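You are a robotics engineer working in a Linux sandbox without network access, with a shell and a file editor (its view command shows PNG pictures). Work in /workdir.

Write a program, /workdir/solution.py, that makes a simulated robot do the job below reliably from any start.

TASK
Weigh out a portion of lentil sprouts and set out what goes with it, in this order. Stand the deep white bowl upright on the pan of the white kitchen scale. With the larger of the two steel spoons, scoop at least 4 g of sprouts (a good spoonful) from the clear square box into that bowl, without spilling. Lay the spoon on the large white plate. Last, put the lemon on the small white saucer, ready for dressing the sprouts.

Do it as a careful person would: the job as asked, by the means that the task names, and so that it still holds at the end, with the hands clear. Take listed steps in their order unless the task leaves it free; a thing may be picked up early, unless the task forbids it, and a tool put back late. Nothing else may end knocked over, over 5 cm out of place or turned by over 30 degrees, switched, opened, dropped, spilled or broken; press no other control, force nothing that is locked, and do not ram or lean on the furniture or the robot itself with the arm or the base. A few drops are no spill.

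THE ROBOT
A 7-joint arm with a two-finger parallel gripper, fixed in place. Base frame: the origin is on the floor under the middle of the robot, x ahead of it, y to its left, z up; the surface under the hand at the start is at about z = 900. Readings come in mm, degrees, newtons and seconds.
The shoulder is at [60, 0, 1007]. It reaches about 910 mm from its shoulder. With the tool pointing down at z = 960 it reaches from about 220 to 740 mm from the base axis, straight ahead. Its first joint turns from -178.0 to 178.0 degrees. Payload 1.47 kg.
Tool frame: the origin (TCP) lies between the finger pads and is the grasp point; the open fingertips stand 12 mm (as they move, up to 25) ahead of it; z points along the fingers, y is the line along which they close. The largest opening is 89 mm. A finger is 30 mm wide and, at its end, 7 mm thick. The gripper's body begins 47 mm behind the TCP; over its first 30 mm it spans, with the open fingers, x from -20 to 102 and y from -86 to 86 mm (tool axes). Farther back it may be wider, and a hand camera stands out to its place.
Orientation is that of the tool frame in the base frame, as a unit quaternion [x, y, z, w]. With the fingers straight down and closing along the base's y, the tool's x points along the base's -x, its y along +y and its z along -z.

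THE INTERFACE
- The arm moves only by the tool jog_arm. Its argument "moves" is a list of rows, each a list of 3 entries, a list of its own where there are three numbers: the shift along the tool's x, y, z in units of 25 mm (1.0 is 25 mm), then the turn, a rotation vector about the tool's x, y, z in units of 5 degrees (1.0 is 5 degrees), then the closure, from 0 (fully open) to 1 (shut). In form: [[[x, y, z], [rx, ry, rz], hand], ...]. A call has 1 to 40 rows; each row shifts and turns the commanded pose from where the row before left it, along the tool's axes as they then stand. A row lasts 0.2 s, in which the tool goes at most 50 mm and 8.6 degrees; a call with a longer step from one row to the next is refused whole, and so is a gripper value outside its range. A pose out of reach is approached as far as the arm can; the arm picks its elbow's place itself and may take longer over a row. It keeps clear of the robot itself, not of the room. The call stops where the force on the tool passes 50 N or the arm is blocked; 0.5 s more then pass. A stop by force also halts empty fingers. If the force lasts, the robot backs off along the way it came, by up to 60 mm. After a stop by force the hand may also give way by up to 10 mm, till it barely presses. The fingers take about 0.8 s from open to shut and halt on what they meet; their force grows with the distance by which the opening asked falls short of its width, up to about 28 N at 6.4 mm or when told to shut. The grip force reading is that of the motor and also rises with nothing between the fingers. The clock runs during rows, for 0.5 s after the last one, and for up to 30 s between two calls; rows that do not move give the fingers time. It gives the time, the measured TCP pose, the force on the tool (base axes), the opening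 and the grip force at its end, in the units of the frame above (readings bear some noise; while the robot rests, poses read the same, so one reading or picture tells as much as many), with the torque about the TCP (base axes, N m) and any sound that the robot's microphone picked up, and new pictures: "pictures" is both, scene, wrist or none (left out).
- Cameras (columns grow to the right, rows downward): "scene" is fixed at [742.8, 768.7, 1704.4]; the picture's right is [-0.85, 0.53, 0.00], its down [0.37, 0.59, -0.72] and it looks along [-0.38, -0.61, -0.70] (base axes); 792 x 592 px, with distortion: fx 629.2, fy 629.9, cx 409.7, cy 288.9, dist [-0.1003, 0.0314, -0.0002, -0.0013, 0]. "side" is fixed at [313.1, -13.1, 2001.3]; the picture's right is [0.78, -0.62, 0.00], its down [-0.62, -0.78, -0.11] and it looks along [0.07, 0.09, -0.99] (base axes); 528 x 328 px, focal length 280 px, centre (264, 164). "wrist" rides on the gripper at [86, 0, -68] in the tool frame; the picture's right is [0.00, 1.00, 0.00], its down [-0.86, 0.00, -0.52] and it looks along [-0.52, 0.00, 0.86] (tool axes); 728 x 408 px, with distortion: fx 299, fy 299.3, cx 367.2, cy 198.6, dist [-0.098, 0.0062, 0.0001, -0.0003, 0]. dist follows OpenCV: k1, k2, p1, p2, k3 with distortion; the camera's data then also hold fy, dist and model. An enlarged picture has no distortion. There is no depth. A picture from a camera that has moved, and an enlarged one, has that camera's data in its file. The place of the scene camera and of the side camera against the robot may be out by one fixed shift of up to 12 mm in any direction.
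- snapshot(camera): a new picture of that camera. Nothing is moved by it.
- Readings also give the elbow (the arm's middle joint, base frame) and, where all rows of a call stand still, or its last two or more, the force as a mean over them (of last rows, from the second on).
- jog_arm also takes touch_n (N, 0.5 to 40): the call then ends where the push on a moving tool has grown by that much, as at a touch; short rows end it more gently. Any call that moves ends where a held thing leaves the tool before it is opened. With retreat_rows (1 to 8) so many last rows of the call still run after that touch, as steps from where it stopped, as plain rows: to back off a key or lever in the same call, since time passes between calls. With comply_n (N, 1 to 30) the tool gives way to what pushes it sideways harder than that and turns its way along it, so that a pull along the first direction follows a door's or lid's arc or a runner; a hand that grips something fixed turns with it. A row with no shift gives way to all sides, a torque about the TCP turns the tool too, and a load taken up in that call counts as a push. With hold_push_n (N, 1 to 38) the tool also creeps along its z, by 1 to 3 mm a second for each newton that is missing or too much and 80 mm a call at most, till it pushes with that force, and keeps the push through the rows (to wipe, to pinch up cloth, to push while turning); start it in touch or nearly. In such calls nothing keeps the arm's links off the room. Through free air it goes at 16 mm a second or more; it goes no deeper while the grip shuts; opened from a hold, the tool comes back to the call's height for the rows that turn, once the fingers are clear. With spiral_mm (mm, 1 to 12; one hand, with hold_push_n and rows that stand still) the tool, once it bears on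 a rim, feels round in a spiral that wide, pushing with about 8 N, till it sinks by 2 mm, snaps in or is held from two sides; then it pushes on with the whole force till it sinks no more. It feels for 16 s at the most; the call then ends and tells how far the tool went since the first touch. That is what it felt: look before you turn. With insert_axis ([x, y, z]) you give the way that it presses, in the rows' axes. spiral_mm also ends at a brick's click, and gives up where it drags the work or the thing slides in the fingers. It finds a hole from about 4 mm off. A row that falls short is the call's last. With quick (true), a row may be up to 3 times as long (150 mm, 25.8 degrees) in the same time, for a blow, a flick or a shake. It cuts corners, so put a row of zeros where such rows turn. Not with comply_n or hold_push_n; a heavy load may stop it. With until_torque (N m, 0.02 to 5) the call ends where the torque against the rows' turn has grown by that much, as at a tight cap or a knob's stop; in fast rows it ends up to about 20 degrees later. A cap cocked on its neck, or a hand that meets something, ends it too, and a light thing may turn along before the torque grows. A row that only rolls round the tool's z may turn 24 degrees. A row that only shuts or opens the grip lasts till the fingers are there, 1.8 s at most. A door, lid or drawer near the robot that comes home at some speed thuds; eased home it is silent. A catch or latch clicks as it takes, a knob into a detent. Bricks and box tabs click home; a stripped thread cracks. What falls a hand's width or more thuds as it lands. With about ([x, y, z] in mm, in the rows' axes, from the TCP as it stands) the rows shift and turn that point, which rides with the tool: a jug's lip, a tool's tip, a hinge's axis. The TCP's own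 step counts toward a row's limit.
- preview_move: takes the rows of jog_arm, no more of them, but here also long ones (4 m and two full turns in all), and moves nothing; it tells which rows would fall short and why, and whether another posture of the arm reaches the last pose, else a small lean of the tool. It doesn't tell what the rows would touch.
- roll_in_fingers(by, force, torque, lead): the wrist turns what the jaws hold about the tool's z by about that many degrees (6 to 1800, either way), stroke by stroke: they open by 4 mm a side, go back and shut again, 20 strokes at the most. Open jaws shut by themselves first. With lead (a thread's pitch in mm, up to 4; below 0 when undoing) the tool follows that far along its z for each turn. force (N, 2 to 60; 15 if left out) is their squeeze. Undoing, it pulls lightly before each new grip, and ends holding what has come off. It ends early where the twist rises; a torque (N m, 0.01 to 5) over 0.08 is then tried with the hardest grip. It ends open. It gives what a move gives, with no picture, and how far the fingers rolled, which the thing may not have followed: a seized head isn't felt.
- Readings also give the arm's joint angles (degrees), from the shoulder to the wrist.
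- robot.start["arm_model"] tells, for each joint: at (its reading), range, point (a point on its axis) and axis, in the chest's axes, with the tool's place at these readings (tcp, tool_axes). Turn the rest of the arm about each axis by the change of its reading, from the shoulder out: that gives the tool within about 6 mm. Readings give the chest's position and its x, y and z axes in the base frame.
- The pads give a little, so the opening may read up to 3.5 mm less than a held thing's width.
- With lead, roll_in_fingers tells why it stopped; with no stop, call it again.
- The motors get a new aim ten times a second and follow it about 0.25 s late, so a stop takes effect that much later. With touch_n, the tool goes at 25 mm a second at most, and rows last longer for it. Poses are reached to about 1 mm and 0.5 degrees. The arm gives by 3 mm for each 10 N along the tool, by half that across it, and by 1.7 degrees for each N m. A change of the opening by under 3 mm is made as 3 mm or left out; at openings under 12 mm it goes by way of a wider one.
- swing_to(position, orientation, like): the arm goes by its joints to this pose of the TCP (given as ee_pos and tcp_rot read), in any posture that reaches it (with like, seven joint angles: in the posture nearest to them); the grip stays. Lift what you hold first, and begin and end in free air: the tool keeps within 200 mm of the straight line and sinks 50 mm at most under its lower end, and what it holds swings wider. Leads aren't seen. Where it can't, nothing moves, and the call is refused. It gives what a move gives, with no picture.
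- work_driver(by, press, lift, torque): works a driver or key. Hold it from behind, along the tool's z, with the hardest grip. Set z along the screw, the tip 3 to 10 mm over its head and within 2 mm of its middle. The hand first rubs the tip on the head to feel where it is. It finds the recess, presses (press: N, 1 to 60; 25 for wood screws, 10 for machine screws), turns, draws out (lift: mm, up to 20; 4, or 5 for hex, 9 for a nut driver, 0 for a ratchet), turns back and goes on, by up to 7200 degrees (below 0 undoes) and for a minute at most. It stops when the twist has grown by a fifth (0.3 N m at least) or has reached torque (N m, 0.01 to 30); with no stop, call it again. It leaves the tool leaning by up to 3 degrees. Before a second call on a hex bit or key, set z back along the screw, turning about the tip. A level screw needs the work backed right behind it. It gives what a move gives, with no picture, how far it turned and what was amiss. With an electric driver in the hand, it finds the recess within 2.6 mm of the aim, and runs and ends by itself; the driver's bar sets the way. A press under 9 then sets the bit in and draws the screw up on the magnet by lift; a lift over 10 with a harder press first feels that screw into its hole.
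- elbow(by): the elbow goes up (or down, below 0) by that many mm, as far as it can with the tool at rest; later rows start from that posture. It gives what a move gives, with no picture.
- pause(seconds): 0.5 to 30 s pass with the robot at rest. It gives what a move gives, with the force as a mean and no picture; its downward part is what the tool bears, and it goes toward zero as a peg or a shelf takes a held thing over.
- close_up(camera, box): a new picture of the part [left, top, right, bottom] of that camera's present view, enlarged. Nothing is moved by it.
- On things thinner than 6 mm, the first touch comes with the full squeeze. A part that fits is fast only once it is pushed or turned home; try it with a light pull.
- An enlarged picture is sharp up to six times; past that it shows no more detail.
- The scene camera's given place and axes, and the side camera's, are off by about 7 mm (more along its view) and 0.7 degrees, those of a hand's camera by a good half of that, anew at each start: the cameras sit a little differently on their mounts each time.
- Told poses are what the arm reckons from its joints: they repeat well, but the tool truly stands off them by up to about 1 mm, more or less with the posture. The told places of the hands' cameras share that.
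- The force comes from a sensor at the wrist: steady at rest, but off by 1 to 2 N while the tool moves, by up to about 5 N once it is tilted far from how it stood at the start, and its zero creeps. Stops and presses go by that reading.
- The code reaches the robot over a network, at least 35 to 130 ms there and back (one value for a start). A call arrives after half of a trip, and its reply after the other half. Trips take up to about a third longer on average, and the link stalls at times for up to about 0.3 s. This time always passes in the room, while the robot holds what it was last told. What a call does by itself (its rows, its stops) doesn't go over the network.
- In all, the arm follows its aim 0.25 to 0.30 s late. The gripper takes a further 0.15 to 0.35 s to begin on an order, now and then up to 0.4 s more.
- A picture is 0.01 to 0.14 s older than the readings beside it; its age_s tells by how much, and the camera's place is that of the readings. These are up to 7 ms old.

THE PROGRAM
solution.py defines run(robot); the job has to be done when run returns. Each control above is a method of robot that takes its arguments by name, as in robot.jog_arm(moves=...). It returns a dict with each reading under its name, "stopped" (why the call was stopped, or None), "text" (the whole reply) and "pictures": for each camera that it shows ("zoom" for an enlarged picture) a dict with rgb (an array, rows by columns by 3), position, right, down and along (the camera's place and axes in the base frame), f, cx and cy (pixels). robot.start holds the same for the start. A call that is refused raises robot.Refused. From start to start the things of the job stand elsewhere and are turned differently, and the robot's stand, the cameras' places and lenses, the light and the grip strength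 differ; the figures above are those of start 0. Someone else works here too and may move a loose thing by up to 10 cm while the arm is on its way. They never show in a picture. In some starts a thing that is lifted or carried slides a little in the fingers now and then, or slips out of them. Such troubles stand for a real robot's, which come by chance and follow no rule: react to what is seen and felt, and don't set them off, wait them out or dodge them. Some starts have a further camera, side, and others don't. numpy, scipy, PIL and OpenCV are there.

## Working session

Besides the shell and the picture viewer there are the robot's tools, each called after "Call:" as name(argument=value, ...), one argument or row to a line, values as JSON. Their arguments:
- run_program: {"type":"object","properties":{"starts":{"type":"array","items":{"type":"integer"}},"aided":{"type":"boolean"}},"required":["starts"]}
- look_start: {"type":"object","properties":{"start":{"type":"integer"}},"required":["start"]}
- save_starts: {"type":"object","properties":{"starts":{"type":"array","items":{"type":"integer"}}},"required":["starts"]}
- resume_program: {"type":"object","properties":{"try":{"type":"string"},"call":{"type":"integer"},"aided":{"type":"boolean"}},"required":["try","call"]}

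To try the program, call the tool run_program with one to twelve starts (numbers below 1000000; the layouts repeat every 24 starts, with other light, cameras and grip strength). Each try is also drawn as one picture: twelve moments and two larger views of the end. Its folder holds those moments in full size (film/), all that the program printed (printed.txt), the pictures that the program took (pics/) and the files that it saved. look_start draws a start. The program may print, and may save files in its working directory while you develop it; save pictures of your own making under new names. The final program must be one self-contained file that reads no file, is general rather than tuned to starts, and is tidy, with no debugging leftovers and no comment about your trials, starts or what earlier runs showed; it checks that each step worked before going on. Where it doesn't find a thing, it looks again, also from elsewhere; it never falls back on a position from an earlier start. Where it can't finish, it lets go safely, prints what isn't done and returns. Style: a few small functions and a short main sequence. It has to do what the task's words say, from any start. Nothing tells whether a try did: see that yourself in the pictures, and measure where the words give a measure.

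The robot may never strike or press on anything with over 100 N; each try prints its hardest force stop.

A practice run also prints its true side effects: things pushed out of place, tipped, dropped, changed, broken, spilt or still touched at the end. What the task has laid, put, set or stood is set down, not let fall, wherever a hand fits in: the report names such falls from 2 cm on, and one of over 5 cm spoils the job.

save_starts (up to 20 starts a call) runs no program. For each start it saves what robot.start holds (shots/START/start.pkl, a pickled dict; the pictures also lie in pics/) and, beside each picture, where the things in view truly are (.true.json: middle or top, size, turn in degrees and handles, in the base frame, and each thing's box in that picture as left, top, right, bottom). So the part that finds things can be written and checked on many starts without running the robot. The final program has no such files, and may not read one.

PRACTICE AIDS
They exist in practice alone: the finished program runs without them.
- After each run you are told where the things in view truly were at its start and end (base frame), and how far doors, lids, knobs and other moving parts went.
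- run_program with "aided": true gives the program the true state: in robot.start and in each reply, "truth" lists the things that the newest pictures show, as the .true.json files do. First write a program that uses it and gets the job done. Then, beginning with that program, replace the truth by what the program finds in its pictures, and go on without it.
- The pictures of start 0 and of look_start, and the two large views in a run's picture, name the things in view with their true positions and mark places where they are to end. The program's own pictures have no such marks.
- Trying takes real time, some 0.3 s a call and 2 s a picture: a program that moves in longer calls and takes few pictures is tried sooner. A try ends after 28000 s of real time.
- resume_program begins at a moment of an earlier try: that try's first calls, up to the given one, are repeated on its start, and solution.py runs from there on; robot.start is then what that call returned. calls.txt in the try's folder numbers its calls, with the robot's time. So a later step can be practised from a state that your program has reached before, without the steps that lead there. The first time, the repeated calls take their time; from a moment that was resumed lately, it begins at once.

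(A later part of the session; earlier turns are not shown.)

View /workdir/dev/m.png

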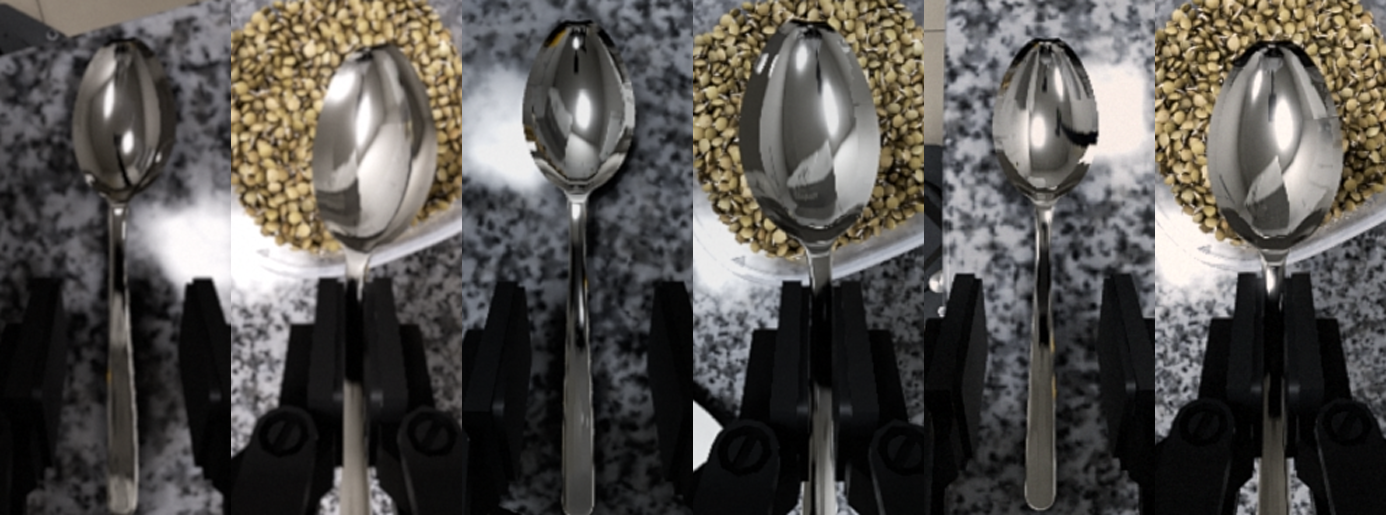

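```bash
cd /workdir && ls . src dev runs && wc -l src/* && cat build.sh && cat src/10_head* src/20_geom* src/30_arm*
```

```text
.:
__pycache__
build.sh
dev
pics
runs
shots
solution.py
src
start0

dev:
base.py
c1.py
ch.py
ch2.py
cv.py
debug.py
e1.py
e2.py
e3.py
e4.py
e5.py
e6.py
e7.py
e8.py
e9.py
ev.py
ev2.py
glyphs.txt
k1.py
kin.py
load.py
m.png
m1.png
mm.py
mont.py
noscoop.py
st.py
sub.py
t1.py
t2.py
t3.py
t4.py
t5.py
t6.py
tab.py
v1.py
v2.py
vs.py

runs:
003_start0
004_start0
005_start0
006_start0
007_start20
008_start22
009_start22
010_start1
010_start8
011_start48
011_start50
011_start51
011_start52
011_start53
011_start54
011_start55
011_start57
011_start58
011_start59
012_start59
013_start60
013_start61
014_start0
015_start62
015_start63
015_start64
015_start65
015_start66
015_start67
015_start68
015_start70
015_start71
015_start72
016_start65
017_start66
018_start62
018_start64
018_start65
018_start73
018_start74
018_start75
018_start76
018_start77
018_start78
018_start79
018_start80
018_start81
019_start79
020_start79
021_start79
021_start82
021_start83
021_start84
021_start85
021_start86
021_start87
021_start88
021_start89
021_start90
021_start91
021_start92

src:
10_head.py
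20_geom.py
30_arm.py
40_view.py
50_find.py
60_eyes.py
70_handle.py
80_steps.py
90_main.py
   30 src/10_head.py
   70 src/20_geom.py
   95 src/30_arm.py
   60 src/40_view.py
  145 src/50_find.py
  163 src/60_eyes.py
   92 src/70_handle.py
  136 src/80_steps.py
   49 src/90_main.py
  840 total
#!/bin/sh
cd /workdir; cat src/*.py "$@" > solution.py; python3 -m py_compile solution.py && wc -l solution.py
"""Weigh out lentil sprouts: bowl onto the scale, a spoonful into it, spoon onto the plate, lemon onto the saucer.

Lengths are in mm and angles in degrees, in the robot's base frame.
"""
import re
from collections import namedtuple
from contextlib import suppress

import cv2
import numpy as np
from scipy.optimize import least_squares
from scipy.spatial.transform import Rotation

COUNTER = 900.0
SHOULDER = np.array([60.0, 0.0, 1007.0])
CAMERA_IN_TOOL = np.array([86.0, 0.0, -68.0])
FULL_OPENING = 89.0
UP = np.array([0.0, 0.0, 1.0])
FLIP = Rotation.from_euler("x", 180, degrees=True)

Pose = namedtuple("Pose", "p rot")
Kind = namedtuple("Kind", "cue height top parts symmetry enough")
Thing = namedtuple("Thing", "p yaw score")
Hold = namedtuple("Hold", "name in_hand width taken_at opening")


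class Setback(Exception):
    """A step did not go as planned."""


# ---------------------------------------------------------------- geometry

def wrap(angle):
    return (angle + 180.0) % 360.0 - 180.0


def heading(yaw):
    return np.array([np.cos(np.radians(yaw)), np.sin(np.radians(yaw)), 0.0])


def at(xy, z):
    return np.array([xy[0], xy[1], z], float)


def bearing(point, origin=SHOULDER):
    return np.degrees(np.arctan2(point[1] - origin[1], point[0] - origin[0]))


def distance(point, origin=SHOULDER):
    return np.hypot(point[0] - origin[0], point[1] - origin[1])


def turned(yaw, pitch=0.0, roll=0.0):
    return Rotation.from_euler("ZYX", [yaw, pitch, roll], degrees=True)


def hand_rot(yaw, lean=0.0, roll=0.0):
    """Fingers down with the camera toward yaw; lean swings the fingertips that way."""
    return turned(yaw, -lean, roll) * FLIP


def shifted(pose, shift):
    return Pose(pose.p + shift, pose.rot)


def compose(outer, inner):
    return Pose(outer.p + outer.rot.apply(inner.p), outer.rot * inner.rot)


def inverse(pose):
    return Pose(-pose.rot.inv().apply(pose.p), pose.rot.inv())


def alike(one, other):
    return np.linalg.norm(one.p - other.p) < 20 and np.degrees((one.rot.inv() * other.rot).magnitude()) < 15


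def to_polar(pose):
    """A pose as seen from the shoulder: bearing, distance, height, yaw against the bearing, pitch, roll."""
    yaw, pitch, roll = (pose.rot * FLIP).as_euler("ZYX", degrees=True)
    return np.array([bearing(pose.p), distance(pose.p), pose.p[2], wrap(yaw - bearing(pose.p)), pitch, roll])


def from_polar(q):
    return Pose(at(SHOULDER + q[1] * heading(q[0]), q[2]), turned(q[0] + q[3], q[4], q[5]) * FLIP)


def stretch(pose):
    """About how far the wrist is from the shoulder in this pose; the arm manages 140 to 640."""
    along = pose.rot.apply(UP)
    out = heading(bearing(pose.p))
    side = out - (out @ along) * along
    return np.linalg.norm(pose.p - 247 * along - 76 * side / np.linalg.norm(side) - SHOULDER)


def viewpoint(target, height, yaw, lean):
    """The pose that shows a point of the counter well clear of the fingers, from the given height."""
    rot = hand_rot(yaw, lean)
    camera = at(target, COUNTER + height) - heading(yaw) * height * np.tan(np.radians(lean - 19))
    return Pose(camera - rot.apply(CAMERA_IN_TOOL), rot)


# ---------------------------------------------------------------- the arm

class Arm:
    """Moves the tool through poses given in the base frame and keeps the newest readings."""

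    def __init__(self, robot):
        self.robot = robot
        self.state = robot.start
        self.closure = 0.0
        self.held = None

    @property
    def pose(self):
        return Pose(np.array(self.state["ee_pos"], float), Rotation.from_quat(self.state["tcp_rot"]))

    def rows(self, way, step, turn):
        rows, (p, rot) = [], self.pose
        for goal in way:
            shift, spin = goal.p - p, np.degrees((rot.inv() * goal.rot).as_rotvec())
            count = max(1, int(np.ceil(max(np.linalg.norm(shift) / step, np.linalg.norm(spin) / turn))))
            for _ in range(count):
                rows.append([list(rot.inv().apply(shift) / count / 25), list(spin / count / 5), self.closure])
                rot = rot * Rotation.from_rotvec(np.radians(spin) / count)
            p = goal.p
        return rows

    def can_follow(self, way):
        reply = self.robot.preview_move(moves=self.rows(way, 1000, 90))
        return "row" not in str(reply.get("would fall short") or "")

    def follow(self, way, step=45, turn=8, batch=40, **options):
        """Go through the poses, batch rows at a time; tells whether a touch, where asked for, ended the move."""
        rows = self.rows(way, step, turn)
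        for first in range(0, len(rows), batch):
            self.state = self.robot.jog_arm(moves=rows[first:first + batch], **options)
            self.check_grip()
            if self.state["stopped"] and "touch_n" in options:
                return True
            if self.state["stopped"]:
                raise Setback(self.state["stopped"])
        if np.linalg.norm(self.pose.p - way[-1].p) > 10:
            raise Setback("the arm fell short")
        return False

    def check_grip(self):
        held = self.held
        if held and "left the tool" in str(self.state["stopped"]):
            self.held = None
            raise Setback(f"the {held.name} slipped out of the fingers")
        if held and held.width and abs(self.state["width"] - held.width) > 3:
            self.held = held._replace(width=None)
            raise Setback(f"the {held.name} slid in the fingers")

    def route(self, way):
        """Poses that swing round the shoulder to the start of a way, if the arm can go there and along it."""
        start, end = to_polar(self.pose), to_polar(way[0])
        wrist = self.state["joint angles"][6]
        start[3] = wrap(start[3] + wrist) - wrist
        windings = [w for w in (end[3], end[3] - np.copysign(360, end[3])) if abs(w) < 205]
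        for end[3] in windings:
            span = np.abs(end - start) / [8, 90, 90, 16, 16, 16]
            swing = [from_polar(q) for q in np.linspace(start, end, int(span.max()) + 2)[1:]]
            if self.can_follow(swing + way[1:]):
                return swing
        return None

    def travel(self, ways, **pace):
        """Go to the start of the first of these ways that the arm can follow, and tell which that is."""
        for _ in range(2):
            for index, way in enumerate(ways):
                swing = self.route(way)
                if swing:
                    self.follow(swing, **pace)
                    return index
            if self.held:
                break
            self.regroup(bearing(ways[0][0].p))
        raise Setback("out of reach")

    def rise(self, height):
        if self.pose.p[2] < height - 5:
            self.follow([Pose(at(self.pose.p, height), self.pose.rot)], step=30)

    def regroup(self, toward, yaw=0.0):
        """Bring the empty hand high above the counter, with the elbow up and the wrist unwound."""
        self.rise(1080)
        goal = from_polar([toward, 400, 1180, yaw, 0, 0])
        self.state = self.robot.swing_to(position=list(goal.p), orientation=list(goal.rot.as_quat()),
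                                         like=[toward, -11, 0, 94, 0, 98, -yaw])

    def set_opening(self, width):
        self.closure = float(np.clip(1 - width / FULL_OPENING, 0, 1))
        self.follow([self.pose])
```

```bash
cd /workdir && cat src/40_view* src/50_find* src/60_eyes*
```

```text
# ---------------------------------------------------------------- pictures

def project(pic, points):
    """Pixel columns and rows of base-frame points, far outside the picture where the lens can't see them."""
    offset = np.asarray(points, float) - pic["position"]
    depth = np.maximum(offset @ pic["along"], 1e-3)
    x, y = offset @ pic["right"] / depth, offset @ pic["down"] / depth
    k1, k2, p1, p2, k3 = pic.get("dist", np.zeros(5))
    r2 = np.minimum(x * x + y * y, 3.0)
    gain = 1 + r2 * (k1 + r2 * (k2 + r2 * k3))
    u = x * gain + 2 * p1 * x * y + p2 * (r2 + 2 * x * x)
    v = y * gain + 2 * p2 * x * y + p1 * (r2 + 2 * y * y)
    return np.stack([pic["cx"] + pic["f"] * u, pic["cy"] + pic.get("fy", pic["f"]) * v], -1).clip(-3e3, 3e3)


def finger_corners(pose, opening):
    """Points round each of the two fingers."""
    tip = 14 if opening > 80 else 26
    return [pose.p + pose.rot.apply([(x, side * (opening / 2 + y), z) for x in (-18, 18)
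                                     for y, z in ((-3, tip), (10, tip), (14, -10), (-5, -45), (28, -45))])
            for side in (-1, 1)]


def unhidden(pic, bodies):
    """Mask of the pixels that these convex bodies don't cover."""
    mask = np.ones(pic["rgb"].shape[:2], np.uint8)
    mask[-15:] = 0
    for body in bodies:
        cv2.fillConvexPoly(mask, cv2.convexHull(project(pic, body).astype(np.int32)), 0)
    return mask


def mount_error(views, pose):
    """How far the wrist camera is from its told place, in tool axes, going by where the open fingertips appear."""
    tips = pose.p + pose.rot.apply([(15, -48, 12), (15, 48, 12)])
    grey = np.median([view["rgb"].mean(2) for view in views], 0)
    dark = cv2.morphologyEx((grey < 0.55 * np.median(grey)).astype(np.uint8), cv2.MORPH_OPEN, np.ones((9, 9)))
    seen = []
    for left, top in project(views[-1], tips).astype(int) - 50:
        blobs = cv2.connectedComponents(dark[top:top + 100, left:left + 100])[1]
        rows, columns = np.nonzero(blobs == blobs[-1, 50])
        seen.append((left + columns[rows < rows.min() + 3].mean(), top + rows.min() - 0.5))
    fit = least_squares(lambda shift: (project(views[-1], tips - pose.rot.apply(shift)) - seen).ravel(), np.zeros(3))
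    return fit.x if fit.cost < 12 and np.linalg.norm(fit.x) < 20 else np.zeros(3)


class Chart:
    """A square of the counter seen from straight above; columns run along yaw, rows across it."""

    def __init__(self, centre, half, cell, yaw=0.0):
        steps = np.arange(-half, half + cell / 2, cell)
        along, across = np.meshgrid(steps, steps)
        self.points = at(centre, 0) + along[..., None] * heading(yaw) + across[..., None] * heading(yaw + 90)

    def draw(self, pic, image, height):
        """An image of this picture's size laid on the plane at that height, with zeros where it isn't seen."""
        pixels = project(pic, self.points + UP * height).astype(np.float32)
        return cv2.remap(image.astype(np.float32), pixels, None, cv2.INTER_LINEAR)


# ---------------------------------------------------------------- finding things

def rounded(length, width, radius):
    """Outline of a rectangle with round corners."""
    angles = np.radians(np.arange(2.5, 360, 5))
    unit = np.stack([np.cos(angles), np.sin(angles)], -1)
    return radius * unit + np.sign(unit) * [length / 2 - radius, width / 2 - radius]


SPOON = [rounded(2, 2, 1) * [28.5, 19.5] + [66, 0], np.array([(38, 3), (-85, 6), (-94, 4), (-94, -4), (-85, -6), (38, -3)])]
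KINDS = {
    "bowl": Kind("white", 968, 968, [rounded(150, 150, 75)], 0, 0.45),
    "bowl on scale": Kind("plain", 986, 986, [rounded(139, 139, 69.5)], 0, 0.4),
    "saucer": Kind("white", 919, 919, [rounded(150, 150, 75)], 0, 0.5),
    "plate": Kind("white", 920, 920, [rounded(199, 199, 99.5)], 0, 0.5),
    "scale": Kind("white", 918, 921, [rounded(220, 170, 14)], 180, 0.5),
    "display": Kind("green", 918, 921, [rounded(24, 61, 1)], 180, 0.4),
    "box": Kind("sprouts", 938, 966, [rounded(146, 146, 55)], 90, 0.4),
    "lemon": Kind("yellow", 930, 957, [rounded(2, 2, 1) * [38, 29]], 180, 0.5),
    "spoon": Kind("steel", 910, 918, SPOON, 360, 0.39),
    "spoon on plate": Kind("not white", 919, 932, SPOON, 360, 0.45),
}


def ramp(values, low, high):
    return np.clip((values - low) / (high - low), 0, 1)


def colour_cues(rgb, free):
    """How much each pixel looks like each material, measured against the colour of the speckled counter."""
    rgb = cv2.blur(rgb.astype(np.float32), (3, 3))
    grey = rgb.mean(2)
    speckle = cv2.blur(np.abs(grey - cv2.blur(grey, (9, 9))), (9, 9)) / (grey + 20)
    granite = (speckle > 0.06) & (np.ptp(rgb, axis=2) < 0.25 * rgb.max(2)) & (grey > 40) & (free > 0)
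    rgb = rgb / (np.median(rgb[granite], axis=0) if granite.any() else 110.0)
    light = rgb.mean(2)
    tint = cv2.GaussianBlur((rgb[..., 0] - rgb[..., 2]) / (light + 0.2), (0, 0), 0.8)
    shade = cv2.medianBlur((250 * ramp(tint, -0.05, 0.05)).astype(np.uint8), 151) / 2500 - 0.05
    warmth = cv2.blur(rgb[..., 0] - rgb[..., 2], (7, 7)) / (cv2.blur(light, (7, 7)) + 0.02)
    even = cv2.morphologyEx(light, cv2.MORPH_OPEN, np.ones((7, 7)))
    rough = 1 - even / (cv2.morphologyEx(light, cv2.MORPH_CLOSE, np.ones((7, 7))) + 1e-3)
    white = np.maximum(ramp(even, 1.2, 1.5), ramp(even, 0.7, 0.9) * ramp(rough, 0.16, 0.08)) * ramp(warmth, 0.25, 0.15)
    white = cv2.morphologyEx(white, cv2.MORPH_OPEN, cv2.getStructuringElement(cv2.MORPH_ELLIPSE, (19, 19)))
    edge = cv2.morphologyEx(light - cv2.blur(light, (11, 11)), cv2.MORPH_GRADIENT, np.ones((7, 7))) / (light + 0.2)
    green = cv2.morphologyEx((2 * rgb[..., 1] - rgb[..., 0] - rgb[..., 2]) / (light + 0.2), cv2.MORPH_CLOSE, np.ones((7, 7)))
    return {
        "white": white,
        "plain": white * ramp(edge, 0.08, 0.05),
        "not white": 1 - white,
        "green": ramp(green, 0.06, 0.14),
        "sprouts": ramp(warmth, 0.3, 0.45) * ramp(warmth, 0.9, 0.75) * ramp(even, 1.2, 1.0),
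        "yellow": ramp(tint, 0.4, 0.7) * ramp(cv2.blur(warmth * even, (3, 3)), 0.4, 0.7),
        "steel": ramp(tint - shade, 0.015, 0.07) * ramp(warmth, 0.5, 0.35),
        "clear": ramp(even, 1.8, 1.5),
    }


def mosaic(views, chart, cue, height):
    """One cue over the chart from -0.5 to 0.5, favouring views from straight above, and the mask of what is seen."""
    total, weights = 0.0, 1e-4
    for view in views:
        usable = view["free"] * (view["cues"]["clear"] + 0.02 if cue == "steel" else 1)
        aside = np.linalg.norm((chart.points - view["position"])[..., :2], axis=-1) / (view["position"][2] - height)
        weight = chart.draw(view, usable, height) / (1 + (aside / 0.35) ** 4)
        total = total + weight * (chart.draw(view, view["cues"][cue], height) - 0.5)
        weights = weights + weight
    return (total / weights).astype(np.float32), (weights > 3e-4).astype(np.float32)


def outline_kernel(parts, yaw, cell):
    """Weights that give 1 where each part is filled just inside its outline and nothing lies just outside."""
    half = int((max(np.linalg.norm(part, axis=1).max() for part in parts) + 12) / cell)
    filled = []
    for part in parts:
        pixels = part @ np.array([heading(yaw)[:2], heading(yaw + 90)[:2]]) / cell + half
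        canvas = np.zeros((2 * half + 1, 2 * half + 1), np.uint8)
        filled.append(cv2.fillPoly(canvas, [np.round(pixels * 16).astype(np.int32)], 1, shift=4))
    kernel = 0.0
    for mask in filled:
        inside = mask * ramp(cv2.distanceTransform(mask, cv2.DIST_L2, 5) * cell, 14, 4)
        outside = (1 - np.max(filled, 0)) * ramp(cv2.distanceTransform(1 - mask, cv2.DIST_L2, 5) * cell, 12, 3)
        kernel = kernel + inside / inside.sum() - outside / outside.sum()
    return (kernel / len(parts)).astype(np.float32)


def best_fit(kind, views, centre, radius, cell, yaws):
    """The place within radius of the centre, and the yaw, where the outline fits best; its seen part gives the score."""
    chart = Chart(centre, radius + 160, cell)
    image, seen = mosaic(views, chart, kind.cue, kind.height)
    allowed = np.linalg.norm(chart.points - at(centre, 0), axis=-1) <= radius
    fits = []
    for yaw in yaws:
        kernel = outline_kernel(kind.parts, yaw, cell)
        match = np.where(allowed, cv2.filter2D(image, -1, kernel), -1)
        fits.append((match.max(), np.unravel_index(match.argmax(), match.shape), yaw, np.abs(kernel)))
    match, peak, yaw, weights = max(fits, key=lambda fit: fit[0])
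    share = cv2.filter2D(seen, -1, weights / weights.sum())[peak]
    return Thing(at(chart.points[peak], kind.height), yaw, float(match / max(share, 0.45)))


def locate(name, views, centre, radius):
    kind = KINDS[name]
    rough = best_fit(kind, views, centre, radius, 2.5, np.arange(0, max(kind.symmetry, 1), 4))
    return best_fit(kind, views, rough.p, 10, 1.0, rough.yaw + (np.arange(-5, 6) if kind.symmetry else np.zeros(1)))


# ---------------------------------------------------------------- reading the scale

GLYPHS = {
    "0": "068860 595595 880088 970078 970078 880087 594494 069950",
    "1": "059800 878800 208900 008900 008900 007900 127921 999999",
    "2": "179961 693396 220097 000593 017940 178200 694323 999999",
    "3": "179971 783396 110096 006871 004694 320079 793388 178972",
    "4": "001990 006990 038590 083490 560490 988898 333693 000490",
    "5": "599994 692221 682310 698994 230188 110069 793496 168861",
    "6": "059971 494385 780100 888983 891188 780069 494287 058972",
    "7": "999998 222296 000691 003940 008800 029500 059200 069100",
    "8": "179971 692296 690086 188881 494495 870078 781188 279972",
    "9": "179960 782495 960087 881199 299889 012087 583494 178850",
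    "g": "279667 792289 970069 870069 694399 157469 361188 179872",
}


def read_glyph(ink):
    cells = cv2.resize(ink.astype(np.float32), (6, 8), interpolation=cv2.INTER_AREA).ravel() + np.linspace(0, 1e-3, 48)
    likeness = {char: np.corrcoef(cells, [int(level) for level in rows.replace(" ", "")])[0, 1]
                for char, rows in GLYPHS.items()}
    char = max(likeness, key=likeness.get)
    return char if likeness[char] > 0.85 else "?"


def read_display(pic, display):
    """The grams on the display, or None where it can't be read."""
    cell = 0.3
    grey = Chart(display.p, 33, cell, display.yaw - 90).draw(pic, pic["rgb"][..., 1], display.p[2])[::-1][55:-55]
    ink = (grey < 0.6 * cv2.morphologyEx(grey, cv2.MORPH_CLOSE, np.ones((21, 21)))).astype(np.uint8)
    text = ""
    for x, y, width, height, _ in sorted(cv2.connectedComponentsWithStats(ink)[2][1:].tolist()):
        if 11 < height * cell < 19:
            count = max(1, round(width / height / 0.75))
            text += "".join(map(read_glyph, np.array_split(ink[y:y + height, x:x + width], count, axis=1)))
    number = re.fullmatch(r"(\d+)g", text)
    return int(number[1]) if number else None


# ---------------------------------------------------------------- keeping track of things

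def ring(radius, height, stretched=1.0):
    return np.column_stack([rounded(2, 2, 1) * [radius * stretched, radius], np.full(72, height)])


HELD_SHAPES = {
    "bowl": [np.vstack([ring(80, 3), ring(68, -35), ring(40, -71)])],
    "spoon": [np.vstack([ring(23, -4, 1.5), ring(23, 12, 1.5)]), ring(10, 0, 8) - [95, 0, 0]],
    "lemon": [np.vstack([ring(34, 0, 1.4), ring(24, 22, 1.4), ring(24, -22, 1.4)])],
}
DISPLAY_ON_SCALE = -86.0
PAN_ON_SCALE = 18.0


def ahead_of(thing, length):
    return thing.p + length * heading(thing.yaw)


def facing(name, thing, yaw):
    """The thing with that one of its like-looking yaws that is nearest to the given one."""
    symmetry = KINDS[name].symmetry or 360
    return thing._replace(yaw=thing.yaw + symmetry * round((yaw - thing.yaw) / symmetry))


def prepared(pic, bodies):
    free = unhidden(pic, bodies)
    return dict(pic, free=free, cues=colour_cues(pic["rgb"], free))


class Eyes:
    """Looks through the wrist camera and remembers where the things were last seen."""

    def __init__(self, arm):
        self.arm = arm
        self.things = {}
        self.mount = None
        self.tare = None

    def corrected(self, pic):
        return pic if self.mount is None else dict(pic, position=pic["position"] + pic["tool"].apply(self.mount))

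    def view(self):
        arm = self.arm
        arm.follow([arm.pose], pictures="wrist")
        bodies = finger_corners(arm.pose, arm.state["width"])
        if arm.held:
            held = compose(arm.pose, arm.held.in_hand)
            bodies += [held.p + held.rot.apply(shape) for shape in HELD_SHAPES[arm.held.name]]
        return prepared(self.corrected(dict(arm.state["pictures"]["wrist"], tool=arm.pose.rot)), bodies)

    def work_bearing(self):
        """Which way the sprout box lies, going by the fixed camera if need be."""
        if "box" in self.things:
            return bearing(self.things["box"].p)
        pic = prepared(self.arm.robot.snapshot(camera="scene")["pictures"]["scene"], [])
        return bearing(best_fit(KINDS["box"], [pic], SHOULDER, 850, 4, range(0, 90, 15)).p)

    def survey(self, *names):
        """Sweep the camera over the counter until all these things are known."""
        arm, views = self.arm, []
        for reach, bearings in ((400, np.arange(-45, 54, 14)), (500, np.arange(66, -70, -18))):
            if set(names) <= set(self.things):
                return
            if not views:
                middle = self.work_bearing()
                arm.regroup(middle - 50, 90)
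                arm.set_opening(FULL_OPENING)
            for toward in middle + bearings:
                arm.travel([[viewpoint(SHOULDER + reach * heading(toward), 380, toward + 90, 19)]])
                views.append(self.view())
            if self.mount is None:
                self.mount = mount_error(views, arm.pose)
                views = [self.corrected(view) for view in views]
            for name in names:
                if name not in self.things:
                    self.spot(name, views, SHOULDER + 300 * heading(middle), 680)
        missing = [name for name in names if name not in self.things]
        if missing:
            raise Setback(f"can't find the {' and '.join(missing)}")

    def seek(self, name, base):
        """The name under which a thing is known, which tells whether it lies on the counter or on its base."""
        placed = f"{name} on {base}"
        self.survey(base)
        if placed not in self.things:
            with suppress(Setback):
                self.survey(name)
            thing = self.things.get(name, self.things[base])
            if distance(thing.p, self.things[base].p) > 90:
                return name
            self.things.pop(name, None)
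            self.things[placed] = thing._replace(p=at(thing.p, KINDS[placed].height))
        return placed

    def spot(self, name, views, centre, radius):
        """Search these views for a thing and note where it is; tells whether it was found."""
        thing = locate(name, views, centre, radius)
        if thing.score < KINDS[name].enough:
            return False
        if name in self.things:
            toward = self.things[name].yaw
        elif name == "scale":
            toward = bearing(thing.p, locate("display", views, thing.p, 100).p)
        else:
            toward = bearing(thing.p)
        self.things[name] = facing(name, thing, toward)
        return True

    def find(self, name):
        """Look for a thing near where it was: from here, then from higher up and from either side."""
        here, views = self.arm.pose, []
        side = heading(bearing(here.p) + 90)
        back = 70 * UP - heading(bearing(here.p)) * np.interp(stretch(here), [400, 600], [0, 60])
        for shift in (0 * UP, back, back + 70 * side, back - 70 * side):
            if shift.any():
                if not self.arm.can_follow([shifted(here, shift)]):
                    continue
                self.arm.follow([shifted(here, shift)], step=15)
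            views.append(self.view())
            if self.spot(name, views, self.things[name].p, 130):
                return self.things[name]
        del self.things[name]
        raise Setback(f"lost sight of the {name}")

    def still_there(self, name):
        before, now = self.things[name], locate(name, [self.view()], self.things[name].p, 30)
        return distance(now.p, before.p) < 12 and now.score > 0.9 * KINDS[name].enough

    def look_at(self, target, aside=0):
        """Go where the camera has this point in view, so many mm to the left of its middle."""
        lean, toward = np.interp(distance(target), [300, 800], [8, 42]), bearing(target)
        self.arm.travel([[viewpoint(target + aside * heading(toward + yaw + 90), height, toward + yaw, lean)]
                         for height, yaw in ((300, 0), (260, 0), (300, 50), (300, -50))])

    def weigh(self):
        """Read the scale, from another place each time that glare or the spoon is in the way."""
        for aside in (80, -80, 140, 20):
            scale = self.things["scale"]
            self.look_at(ahead_of(scale, DISPLAY_ON_SCALE / 2), aside)
            pic = self.view()
            display = facing("display", locate("display", [pic], ahead_of(scale, DISPLAY_ON_SCALE), 130), scale.yaw)
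            height, width = pic["free"].shape
            middle = project(pic, display.p).clip([80, 55], [width - 80, height - 55]).astype(int)
            zoom = self.arm.robot.close_up(camera="wrist", box=(np.tile(middle, 2) + [-80, -55, 80, 55]).tolist())
            grams = read_display(self.corrected(dict(zoom["pictures"]["zoom"], tool=pic["tool"])), display)
            if grams is not None:
                self.things["scale"] = display._replace(p=ahead_of(display, -DISPLAY_ON_SCALE))
                return grams
        raise Setback("can't read the scale")

    def clearance(self, points, ignore=()):
        """The least sideways gap between these points and the things that reach up to them."""
        gaps = [100.0]
        for name, thing in self.things.items():
            kind = KINDS[name]
            if name not in ignore:
                outline = cv2.convexHull(np.vstack(kind.parts).astype(np.float32) * (1.2 if name == "box" else 1))
                local = turned(-thing.yaw).apply(points - thing.p)[points[:, 2] < kind.top + 8]
                gaps += [-cv2.pointPolygonTest(outline, (x, y), True) for x, y, _ in local]
        return min(gaps)
```

```bash
cd /workdir && cat src/70_handle* src/80_steps* src/90_main*; cat dev/debug.py dev/noscoop.py
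```

```text
# ---------------------------------------------------------------- picking up and putting down

def ranked(ways, eyes, opening, target):
    """The ways' numbers in their given order, but those last that graze a neighbour or strain the arm."""
    def cost(index):
        end = ways[index][-1]
        gap = eyes.clearance(np.vstack(finger_corners(end, opening)), [target])
        return index + 2 * max(0, 12 - gap) + 0.2 * max(0, stretch(end) - 610)
    return sorted(range(len(ways)), key=cost)


def line_up(arm, eyes, name, plan, **pace):
    """Go to the second pose of one of the ways that plan(thing) offers, and give the rest of that way.

    The thing is looked at from the first pose and again from the second, since it may have been moved.
    """
    for rounds in range(6):
        ways = plan(eyes.things[name])
        order = ranked(ways, eyes, arm.state["width"], name)
        choice = order[arm.travel([ways[index] for index in order], **pace)]
        way = plan(eyes.find(name))[choice]
        if alike(way[0], ways[choice][0]) and arm.can_follow(way):
            arm.follow(way[:1], step=15, turn=4)
            if not arm.follow(way[1:2], step=5, turn=4, touch_n=4) and (rounds > 3 or eyes.still_there(name)):
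                return way[2:]
            arm.follow(way[:1], step=15, turn=4)
    raise Setback(f"can't line up with the {name}")


def pick_up(arm, eyes, name, plan, frame, opening, near, widths):
    """Grip a thing; frame(grip, thing) tells where it then is, so that it can be carried by its own pose."""
    def ways(thing):
        slanted = [(grip, shifted(grip, -30 * grip.rot.apply(UP))) for grip in plan(thing)]
        return [[shifted(back, 80 * UP), shifted(back, near * UP), back, grip] for grip, back in slanted]
    arm.regroup(bearing(eyes.things[name].p))
    arm.set_opening(opening)
    way = line_up(arm, eyes, name, ways)
    arm.follow(way, step=4, touch_n=3)
    if np.linalg.norm(arm.pose.p - way[-1].p) < 12:
        arm.set_opening(0)
        if widths[0] < arm.state["width"] < widths[1]:
            in_hand = compose(inverse(arm.pose), frame(arm.pose, eyes.things.pop(name)))
            arm.held = Hold(name.split()[0], in_hand, arm.state["width"], arm.pose, opening)
            return
    withdraw(arm, opening)
    raise Setback(f"got no grip on the {name}")


def holding_at(arm, pose):
    """The tool pose that brings the held thing to this pose."""
    return compose(pose, inverse(arm.held.in_hand))


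def put_down(arm, eyes, base, plan, hover, near, touch, **pace):
    """Lower the held thing onto the base, at one of the poses that plan(base) offers, and let go."""
    def ways(thing):
        return [[shifted(holding_at(arm, pose), lift * UP) for lift in (hover, near, 0)] for pose in plan(thing)]
    rest = line_up(arm, eyes, base, ways, **pace)[-1]
    if not arm.follow([shifted(rest, -20 * UP)], step=1.5, touch_n=touch):
        raise Setback(f"nothing bears the {arm.held.name}")
    let_go(arm)


def put_back(arm):
    """Return the held thing to where it was taken from; if it hangs askew, being lowered there rights it."""
    rest = arm.held.taken_at
    arm.rise(rest.p[2] + 100)
    arm.travel([[shifted(rest, 100 * UP), rest]], step=18, turn=3)
    arm.follow([shifted(rest, 2 * UP)], step=3, touch_n=8)
    let_go(arm)


def let_go(arm):
    opening, arm.held = min(arm.state["width"] + 26, arm.held.opening), None
    withdraw(arm, opening)


def withdraw(arm, opening):
    arm.set_opening(opening)
    back = shifted(arm.pose, -35 * arm.pose.rot.apply(UP))
    arm.follow([back], step=12)
    arm.follow([shifted(back, 60 * UP)], step=30)


def check_placed(eyes, name, place, leeway):
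    """Look at a thing that was put down; place(things) tells where it belongs."""
    eyes.things[name] = Thing(place(eyes.things), bearing(place(eyes.things)), 0)
    eyes.look_at(eyes.things[name].p)
    if distance(eyes.find(name).p, place(eyes.things)) > leeway:
        raise Setback(f"the {name.split()[0]} is not in its place")


# ---------------------------------------------------------------- the bowl

RIM_RADIUS = 73.0
WALL_SLOPE = 20.0


def bowl_grips(bowl):
    """Grips on the rim, with one finger inside and both along the wall."""
    grips = []
    for round_rim in (100, 70, 130, 40, 160):
        for side in (1, -1):
            outward = bearing(bowl.p) - side * round_rim
            grips.append(Pose(bowl.p + RIM_RADIUS * heading(outward) - 2 * UP,
                              hand_rot(outward + 90 * side, 0, WALL_SLOPE * side)))
    return grips


def bowl_frame(grip, bowl):
    """The middle of the rim, with x pointing away from the fingers."""
    inward = bearing(grip.rot.apply(UP), (0, 0))
    return Pose(at(grip.p + RIM_RADIUS * heading(inward), bowl.p[2]), turned(inward))


def bowl_rests(scale):
    pan = at(ahead_of(scale, PAN_ON_SCALE), KINDS["bowl on scale"].height)
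    return [Pose(pan, turned(bearing(pan) + swing)) for swing in (0, 25, -25)]


def stand_bowl(arm, eyes):
    pick_up(arm, eyes, eyes.seek("bowl", "scale"), bowl_grips, bowl_frame, opening=50, near=18, widths=(5, 18))
    lane = np.linspace(at(compose(arm.pose, arm.held.in_hand).p, 940), at(eyes.things["scale"].p, 940), 20)
    lift = 42 if eyes.clearance(lane) > 75 else 80
    arm.follow([shifted(arm.pose, lift * UP)], step=10)
    put_down(arm, eyes, "scale", bowl_rests, hover=lift - 10, near=14, touch=3.5, step=12, turn=4, batch=2)
    eyes.tare = eyes.weigh()
    check_placed(eyes, "bowl on scale", lambda things: bowl_rests(things["scale"])[0].p, 25)
    if eyes.tare < 100:
        raise Setback("the scale doesn't bear the bowl")


# ---------------------------------------------------------------- the spoon

HEAD = np.array([65.0, 0.0, 10.0])
SCOOP = [(-40, 1060, 0), (-25, 1010, 38), (-22, 962, 40), (-10, 940, 40), (2, 927, 38), (25, 924, 29), (35, 945, 17),
         (30, 975, 3), (15, 1010, -3)]
POUR = [(1015, -3, 0), (1000, 0, 0), (990, 20, 10), (975, 32, 45), (973, 35, 72)]
FAR_POUR = [(1015, -3, 0), (1003, 0, 0), (998, 8, 15), (992, 12, 50), (992, 14, 76)]
PORTION = 5


def spoon_grips(spoon):
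    """Grips on the handle just behind the neck, leaning back so that the head can dip."""
    rots = [hand_rot(spoon.yaw, lean) for lean in (30, 22, 14)]
    return [Pose(ahead_of(spoon, 4) - 8 * UP - rot.apply([-15, 0, 25]), rot) for rot in rots]


def spoon_frame(grip, spoon):
    """The middle of the head, with x along the spoon."""
    return Pose(ahead_of(spoon, HEAD[0]), turned(spoon.yaw))


def spoon_rests(plate):
    rots = [turned(bearing(plate.p) + swing, 3) for swing in (0, -40, 40, -80, 80)]
    return [Pose(at(plate.p, 914) + rot.apply(HEAD), rot) for rot in rots]


def take_spoon(arm, eyes, *others):
    if not arm.held:
        eyes.survey(*others)
        pick_up(arm, eyes, eyes.seek("spoon", "plate"), spoon_grips, spoon_frame, opening=34, near=8, widths=(3.5, 14))
        arm.follow([shifted(arm.pose, 20 * UP)], step=6)
        arm.rise(1030)


def scoop(arm, eyes):
    def ways(box):
        return [[holding_at(arm, Pose(at(box.p + along * heading(yaw), z), turned(yaw, pitch)))
                 for along, z, pitch in SCOOP] for yaw in bearing(box.p) - np.array([35, 55, 75, 95])]
    way = line_up(arm, eyes, "box", ways)
    arm.follow(way[:1], step=20)
    arm.follow(way[1:], step=8, turn=4)


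def pour(arm, eyes):
    def ways(bowl):
        return [[holding_at(arm, Pose(at(bowl.p - 12 * heading(yaw), z), turned(yaw, pitch, roll)))
                 for z, pitch, roll in path]
                for path in (POUR, FAR_POUR) for yaw in bearing(bowl.p) - np.array([32, 18, 45, 5, 60])]
    way = line_up(arm, eyes, "bowl on scale", ways, step=18, turn=3)
    above = shifted(arm.pose, 15 * UP)
    arm.follow(way, step=8, turn=6)
    arm.follow(way[-2::-1] + [above], step=20)


def serve_sprouts(arm, eyes):
    take_spoon(arm, eyes, "box", "bowl on scale")
    for _ in range(5):
        scoop(arm, eyes)
        pour(arm, eyes)
        served = eyes.weigh() - eyes.tare
        print(f"{served} g of sprouts in the bowl")
        if served >= PORTION:
            return
    raise Setback("too few sprouts in the bowl")


def lay_spoon(arm, eyes):
    take_spoon(arm, eyes)
    put_down(arm, eyes, "plate", spoon_rests, hover=90, near=22, touch=2.0, step=30, turn=6)
    check_placed(eyes, "spoon on plate", lambda things: things["plate"].p, 30)


# ---------------------------------------------------------------- the lemon

def lemon_frame(grip, _):
    return Pose(at(grip.p, 929), turned(bearing(grip.rot.apply([1, 0, 0]), (0, 0))))


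def lemon_rests(saucer):
    return [Pose(at(saucer.p, 936), turned(bearing(saucer.p) + swing)) for swing in (0, 20, -20)]


def place_lemon(arm, eyes):
    eyes.survey("lemon", "saucer")
    over = at(eyes.things["saucer"].p, 1015)
    lean = next((lean for lean in (10, 18, 26) if stretch(Pose(over, hand_rot(bearing(over), lean))) < 610), 34)

    def grips(lemon):
        return [Pose(at(lemon.p, 934), hand_rot(lemon.yaw + flip, lean)) for flip in (0, 180, 25, -25, 155, 205)]

    pick_up(arm, eyes, "lemon", grips, lemon_frame, opening=FULL_OPENING, near=18, widths=(48, 68))
    arm.follow([shifted(arm.pose, 85 * UP)], step=15)
    put_down(arm, eyes, "saucer", lemon_rests, hover=80, near=22, touch=2.5, step=30, turn=6)
    check_placed(eyes, "lemon", lambda things: things["saucer"].p, 30)


# ---------------------------------------------------------------- the job

def look_round(arm, eyes):
    eyes.survey("bowl", "scale", "spoon", "box", "plate", "lemon", "saucer")


STEPS = [
    ("finding the things", look_round),
    ("bowl on the scale", stand_bowl),
    ("sprouts in the bowl", serve_sprouts),
    ("spoon on the plate", lay_spoon),
    ("lemon on the saucer", place_lemon),
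]


def attempt(step, arm, eyes):
    """Do a step, starting it afresh with an empty hand after a setback; tells whether it worked."""
    for _ in range(5):
        try:
            step(arm, eyes)
            return True
        except (Setback, arm.robot.Refused) as trouble:
            print(f"Setback: {trouble}")
            free_hand(arm)
    return False


def free_hand(arm):
    try:
        if arm.held:
            put_back(arm)
        arm.rise(1080)
    except Setback as trouble:
        print(f"Setback: {trouble}")
        if arm.held:
            arm.follow([Pose(at(arm.pose.p, COUNTER), arm.pose.rot)], step=3, touch_n=3)
            let_go(arm)


def run(robot):
    arm = Arm(robot)
    eyes = Eyes(arm)
    for index, (_, step) in enumerate(STEPS):
        if not attempt(step, arm, eyes):
            print("Not done:", ", ".join(goal for goal, _ in STEPS[index:]))
            return
    print("Done.")


# ---- dev only
import pickle, traceback
_N={'bowl':'cereal bowl','bowl on scale':'cereal bowl','saucer':'saucer','plate':'side plate','scale':'kitchen scale','box':'sprout box','lemon':'lemon','spoon':'spoon','spoon on plate':'spoon'}
_LOG=[]; _T={}; _V=[]; _S={}
def _log(*a): _LOG.append(' '.join(str(x) for x in a))
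def _truth(r):
    for t in r.get('truth') or []:
        o=_T.get(t['name']); _T[t['name']]=t
        if o and 'centre' in t and t['name'] in _N.values() and np.linalg.norm(np.subtract(o['centre'],t['centre']))>4 and _N.get(_S['arm'].held and _S['arm'].held.name)!=t['name']:
            _log('  MOVED',t['name'],o['centre'],o.get('yaw'),'->',t['centre'],t.get('yaw'),'tilt',t.get('tilt'))
_view=Eyes.view
def _view2(self):
    p=_view(self); a=self.arm; held=a.held and a.held.name; _truth(a.state)
    q={k:v for k,v in p.items() if k not in('cues','tool')}; q.update(truth=dict(_T),tcp=a.pose.p,rot=a.pose.rot.as_quat(),width=a.state['width'],held=held,t=a.state['t'],things={k:tuple(v) for k,v in self.things.items()},
        in_hand=(a.held.in_hand.p,a.held.in_hand.rot.as_quat()) if a.held else None)
    _V.append(q)
    t=_T.get(_N.get(held))
    if t:
        h=compose(a.pose,a.held.in_hand); c=h.p+h.rot.apply({'bowl':[0,0,-34],'spoon':[-65,0,-1],'lemon':[0,0,0]}[held])
        _log('  in hand',held,'off',h.rot.inv().apply(t['centre']-c).round(),'tilt',t.get('tilt'),'w',a.state['width'])
    elif a.state['width']<10 and 'spoon' in _T: _log('  spoon tilt',_T['spoon']['tilt'],a.state['width'])
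    return p
Eyes.view=_view2
_locate=locate
def locate(name,views,centre,radius,*a,**k):
    f=_locate(name,views,centre,radius,*a,**k); t=_T.get(_N.get(name))
    _log('  see',name,'r%d'%radius,'v%d'%(len(_V)-1),'%.2f'%f.score,f.p[:2].round(),f.yaw,'err',(f.p-t['centre'])[:2].round() if t else None)
    if _V: _V[-1].setdefault('asks',[]).append((name,len(views),np.array(centre),radius))
    return f
_rd=read_display
def read_display(pic,d):
    r=_rd(pic,d); _log('  read',r); _V[-1]['zoom']=({k:v for k,v in pic.items() if k!='tool'},tuple(d),r); return r
_follow=Arm.follow
def _follow2(self,way,*a,**k):
    _S['arm']=self
    try: return _follow(self,way,*a,**k)
    finally:
        s=self.state
        if 'pictures' not in k: _log('%.1f'%s['t'],to_polar(self.pose).round().astype(int),np.round(s['joint angles']).astype(int),'F',s['force'],'w',s['width'],self.held.name if self.held else '',(s['stopped'] or '')[:60],'touch' if 'touch_n' in k else '')
Arm.follow=_follow2
_can=Arm.can_follow
def _can2(self,way):
    ok=_can(self,way)
    if not ok: _log('  no way',to_polar(way[-1]).round(),self.robot.preview_move(moves=self.rows(way,1000,90))['text'][:170])
    return ok
Arm.can_follow=_can2
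_Setback=Setback.__init__
def _sb(self,*a): _log('SETBACK',*a); Exception.__init__(self,*a)
Setback.__init__=_sb
_me=mount_error
def mount_error(views,pose):
    m=_me(views,pose); _log('  mount',m.round(1))
    for v in _V: v['position']=v['position']+Rotation.from_quat(v['rot']).apply(m)
    return m
_run=run
def run(robot):
    try: _run(robot)
    except Exception as e:
        _log(traceback.format_exc()); print('FAILED',repr(e))
    open('log.txt','w').write('\n'.join(_LOG)+'\n'); pickle.dump(_V,open('views.pkl','wb'))
SCOOP = [(a, max(z, 985), p) for a, z, p in SCOOP]; PORTION = 0
```

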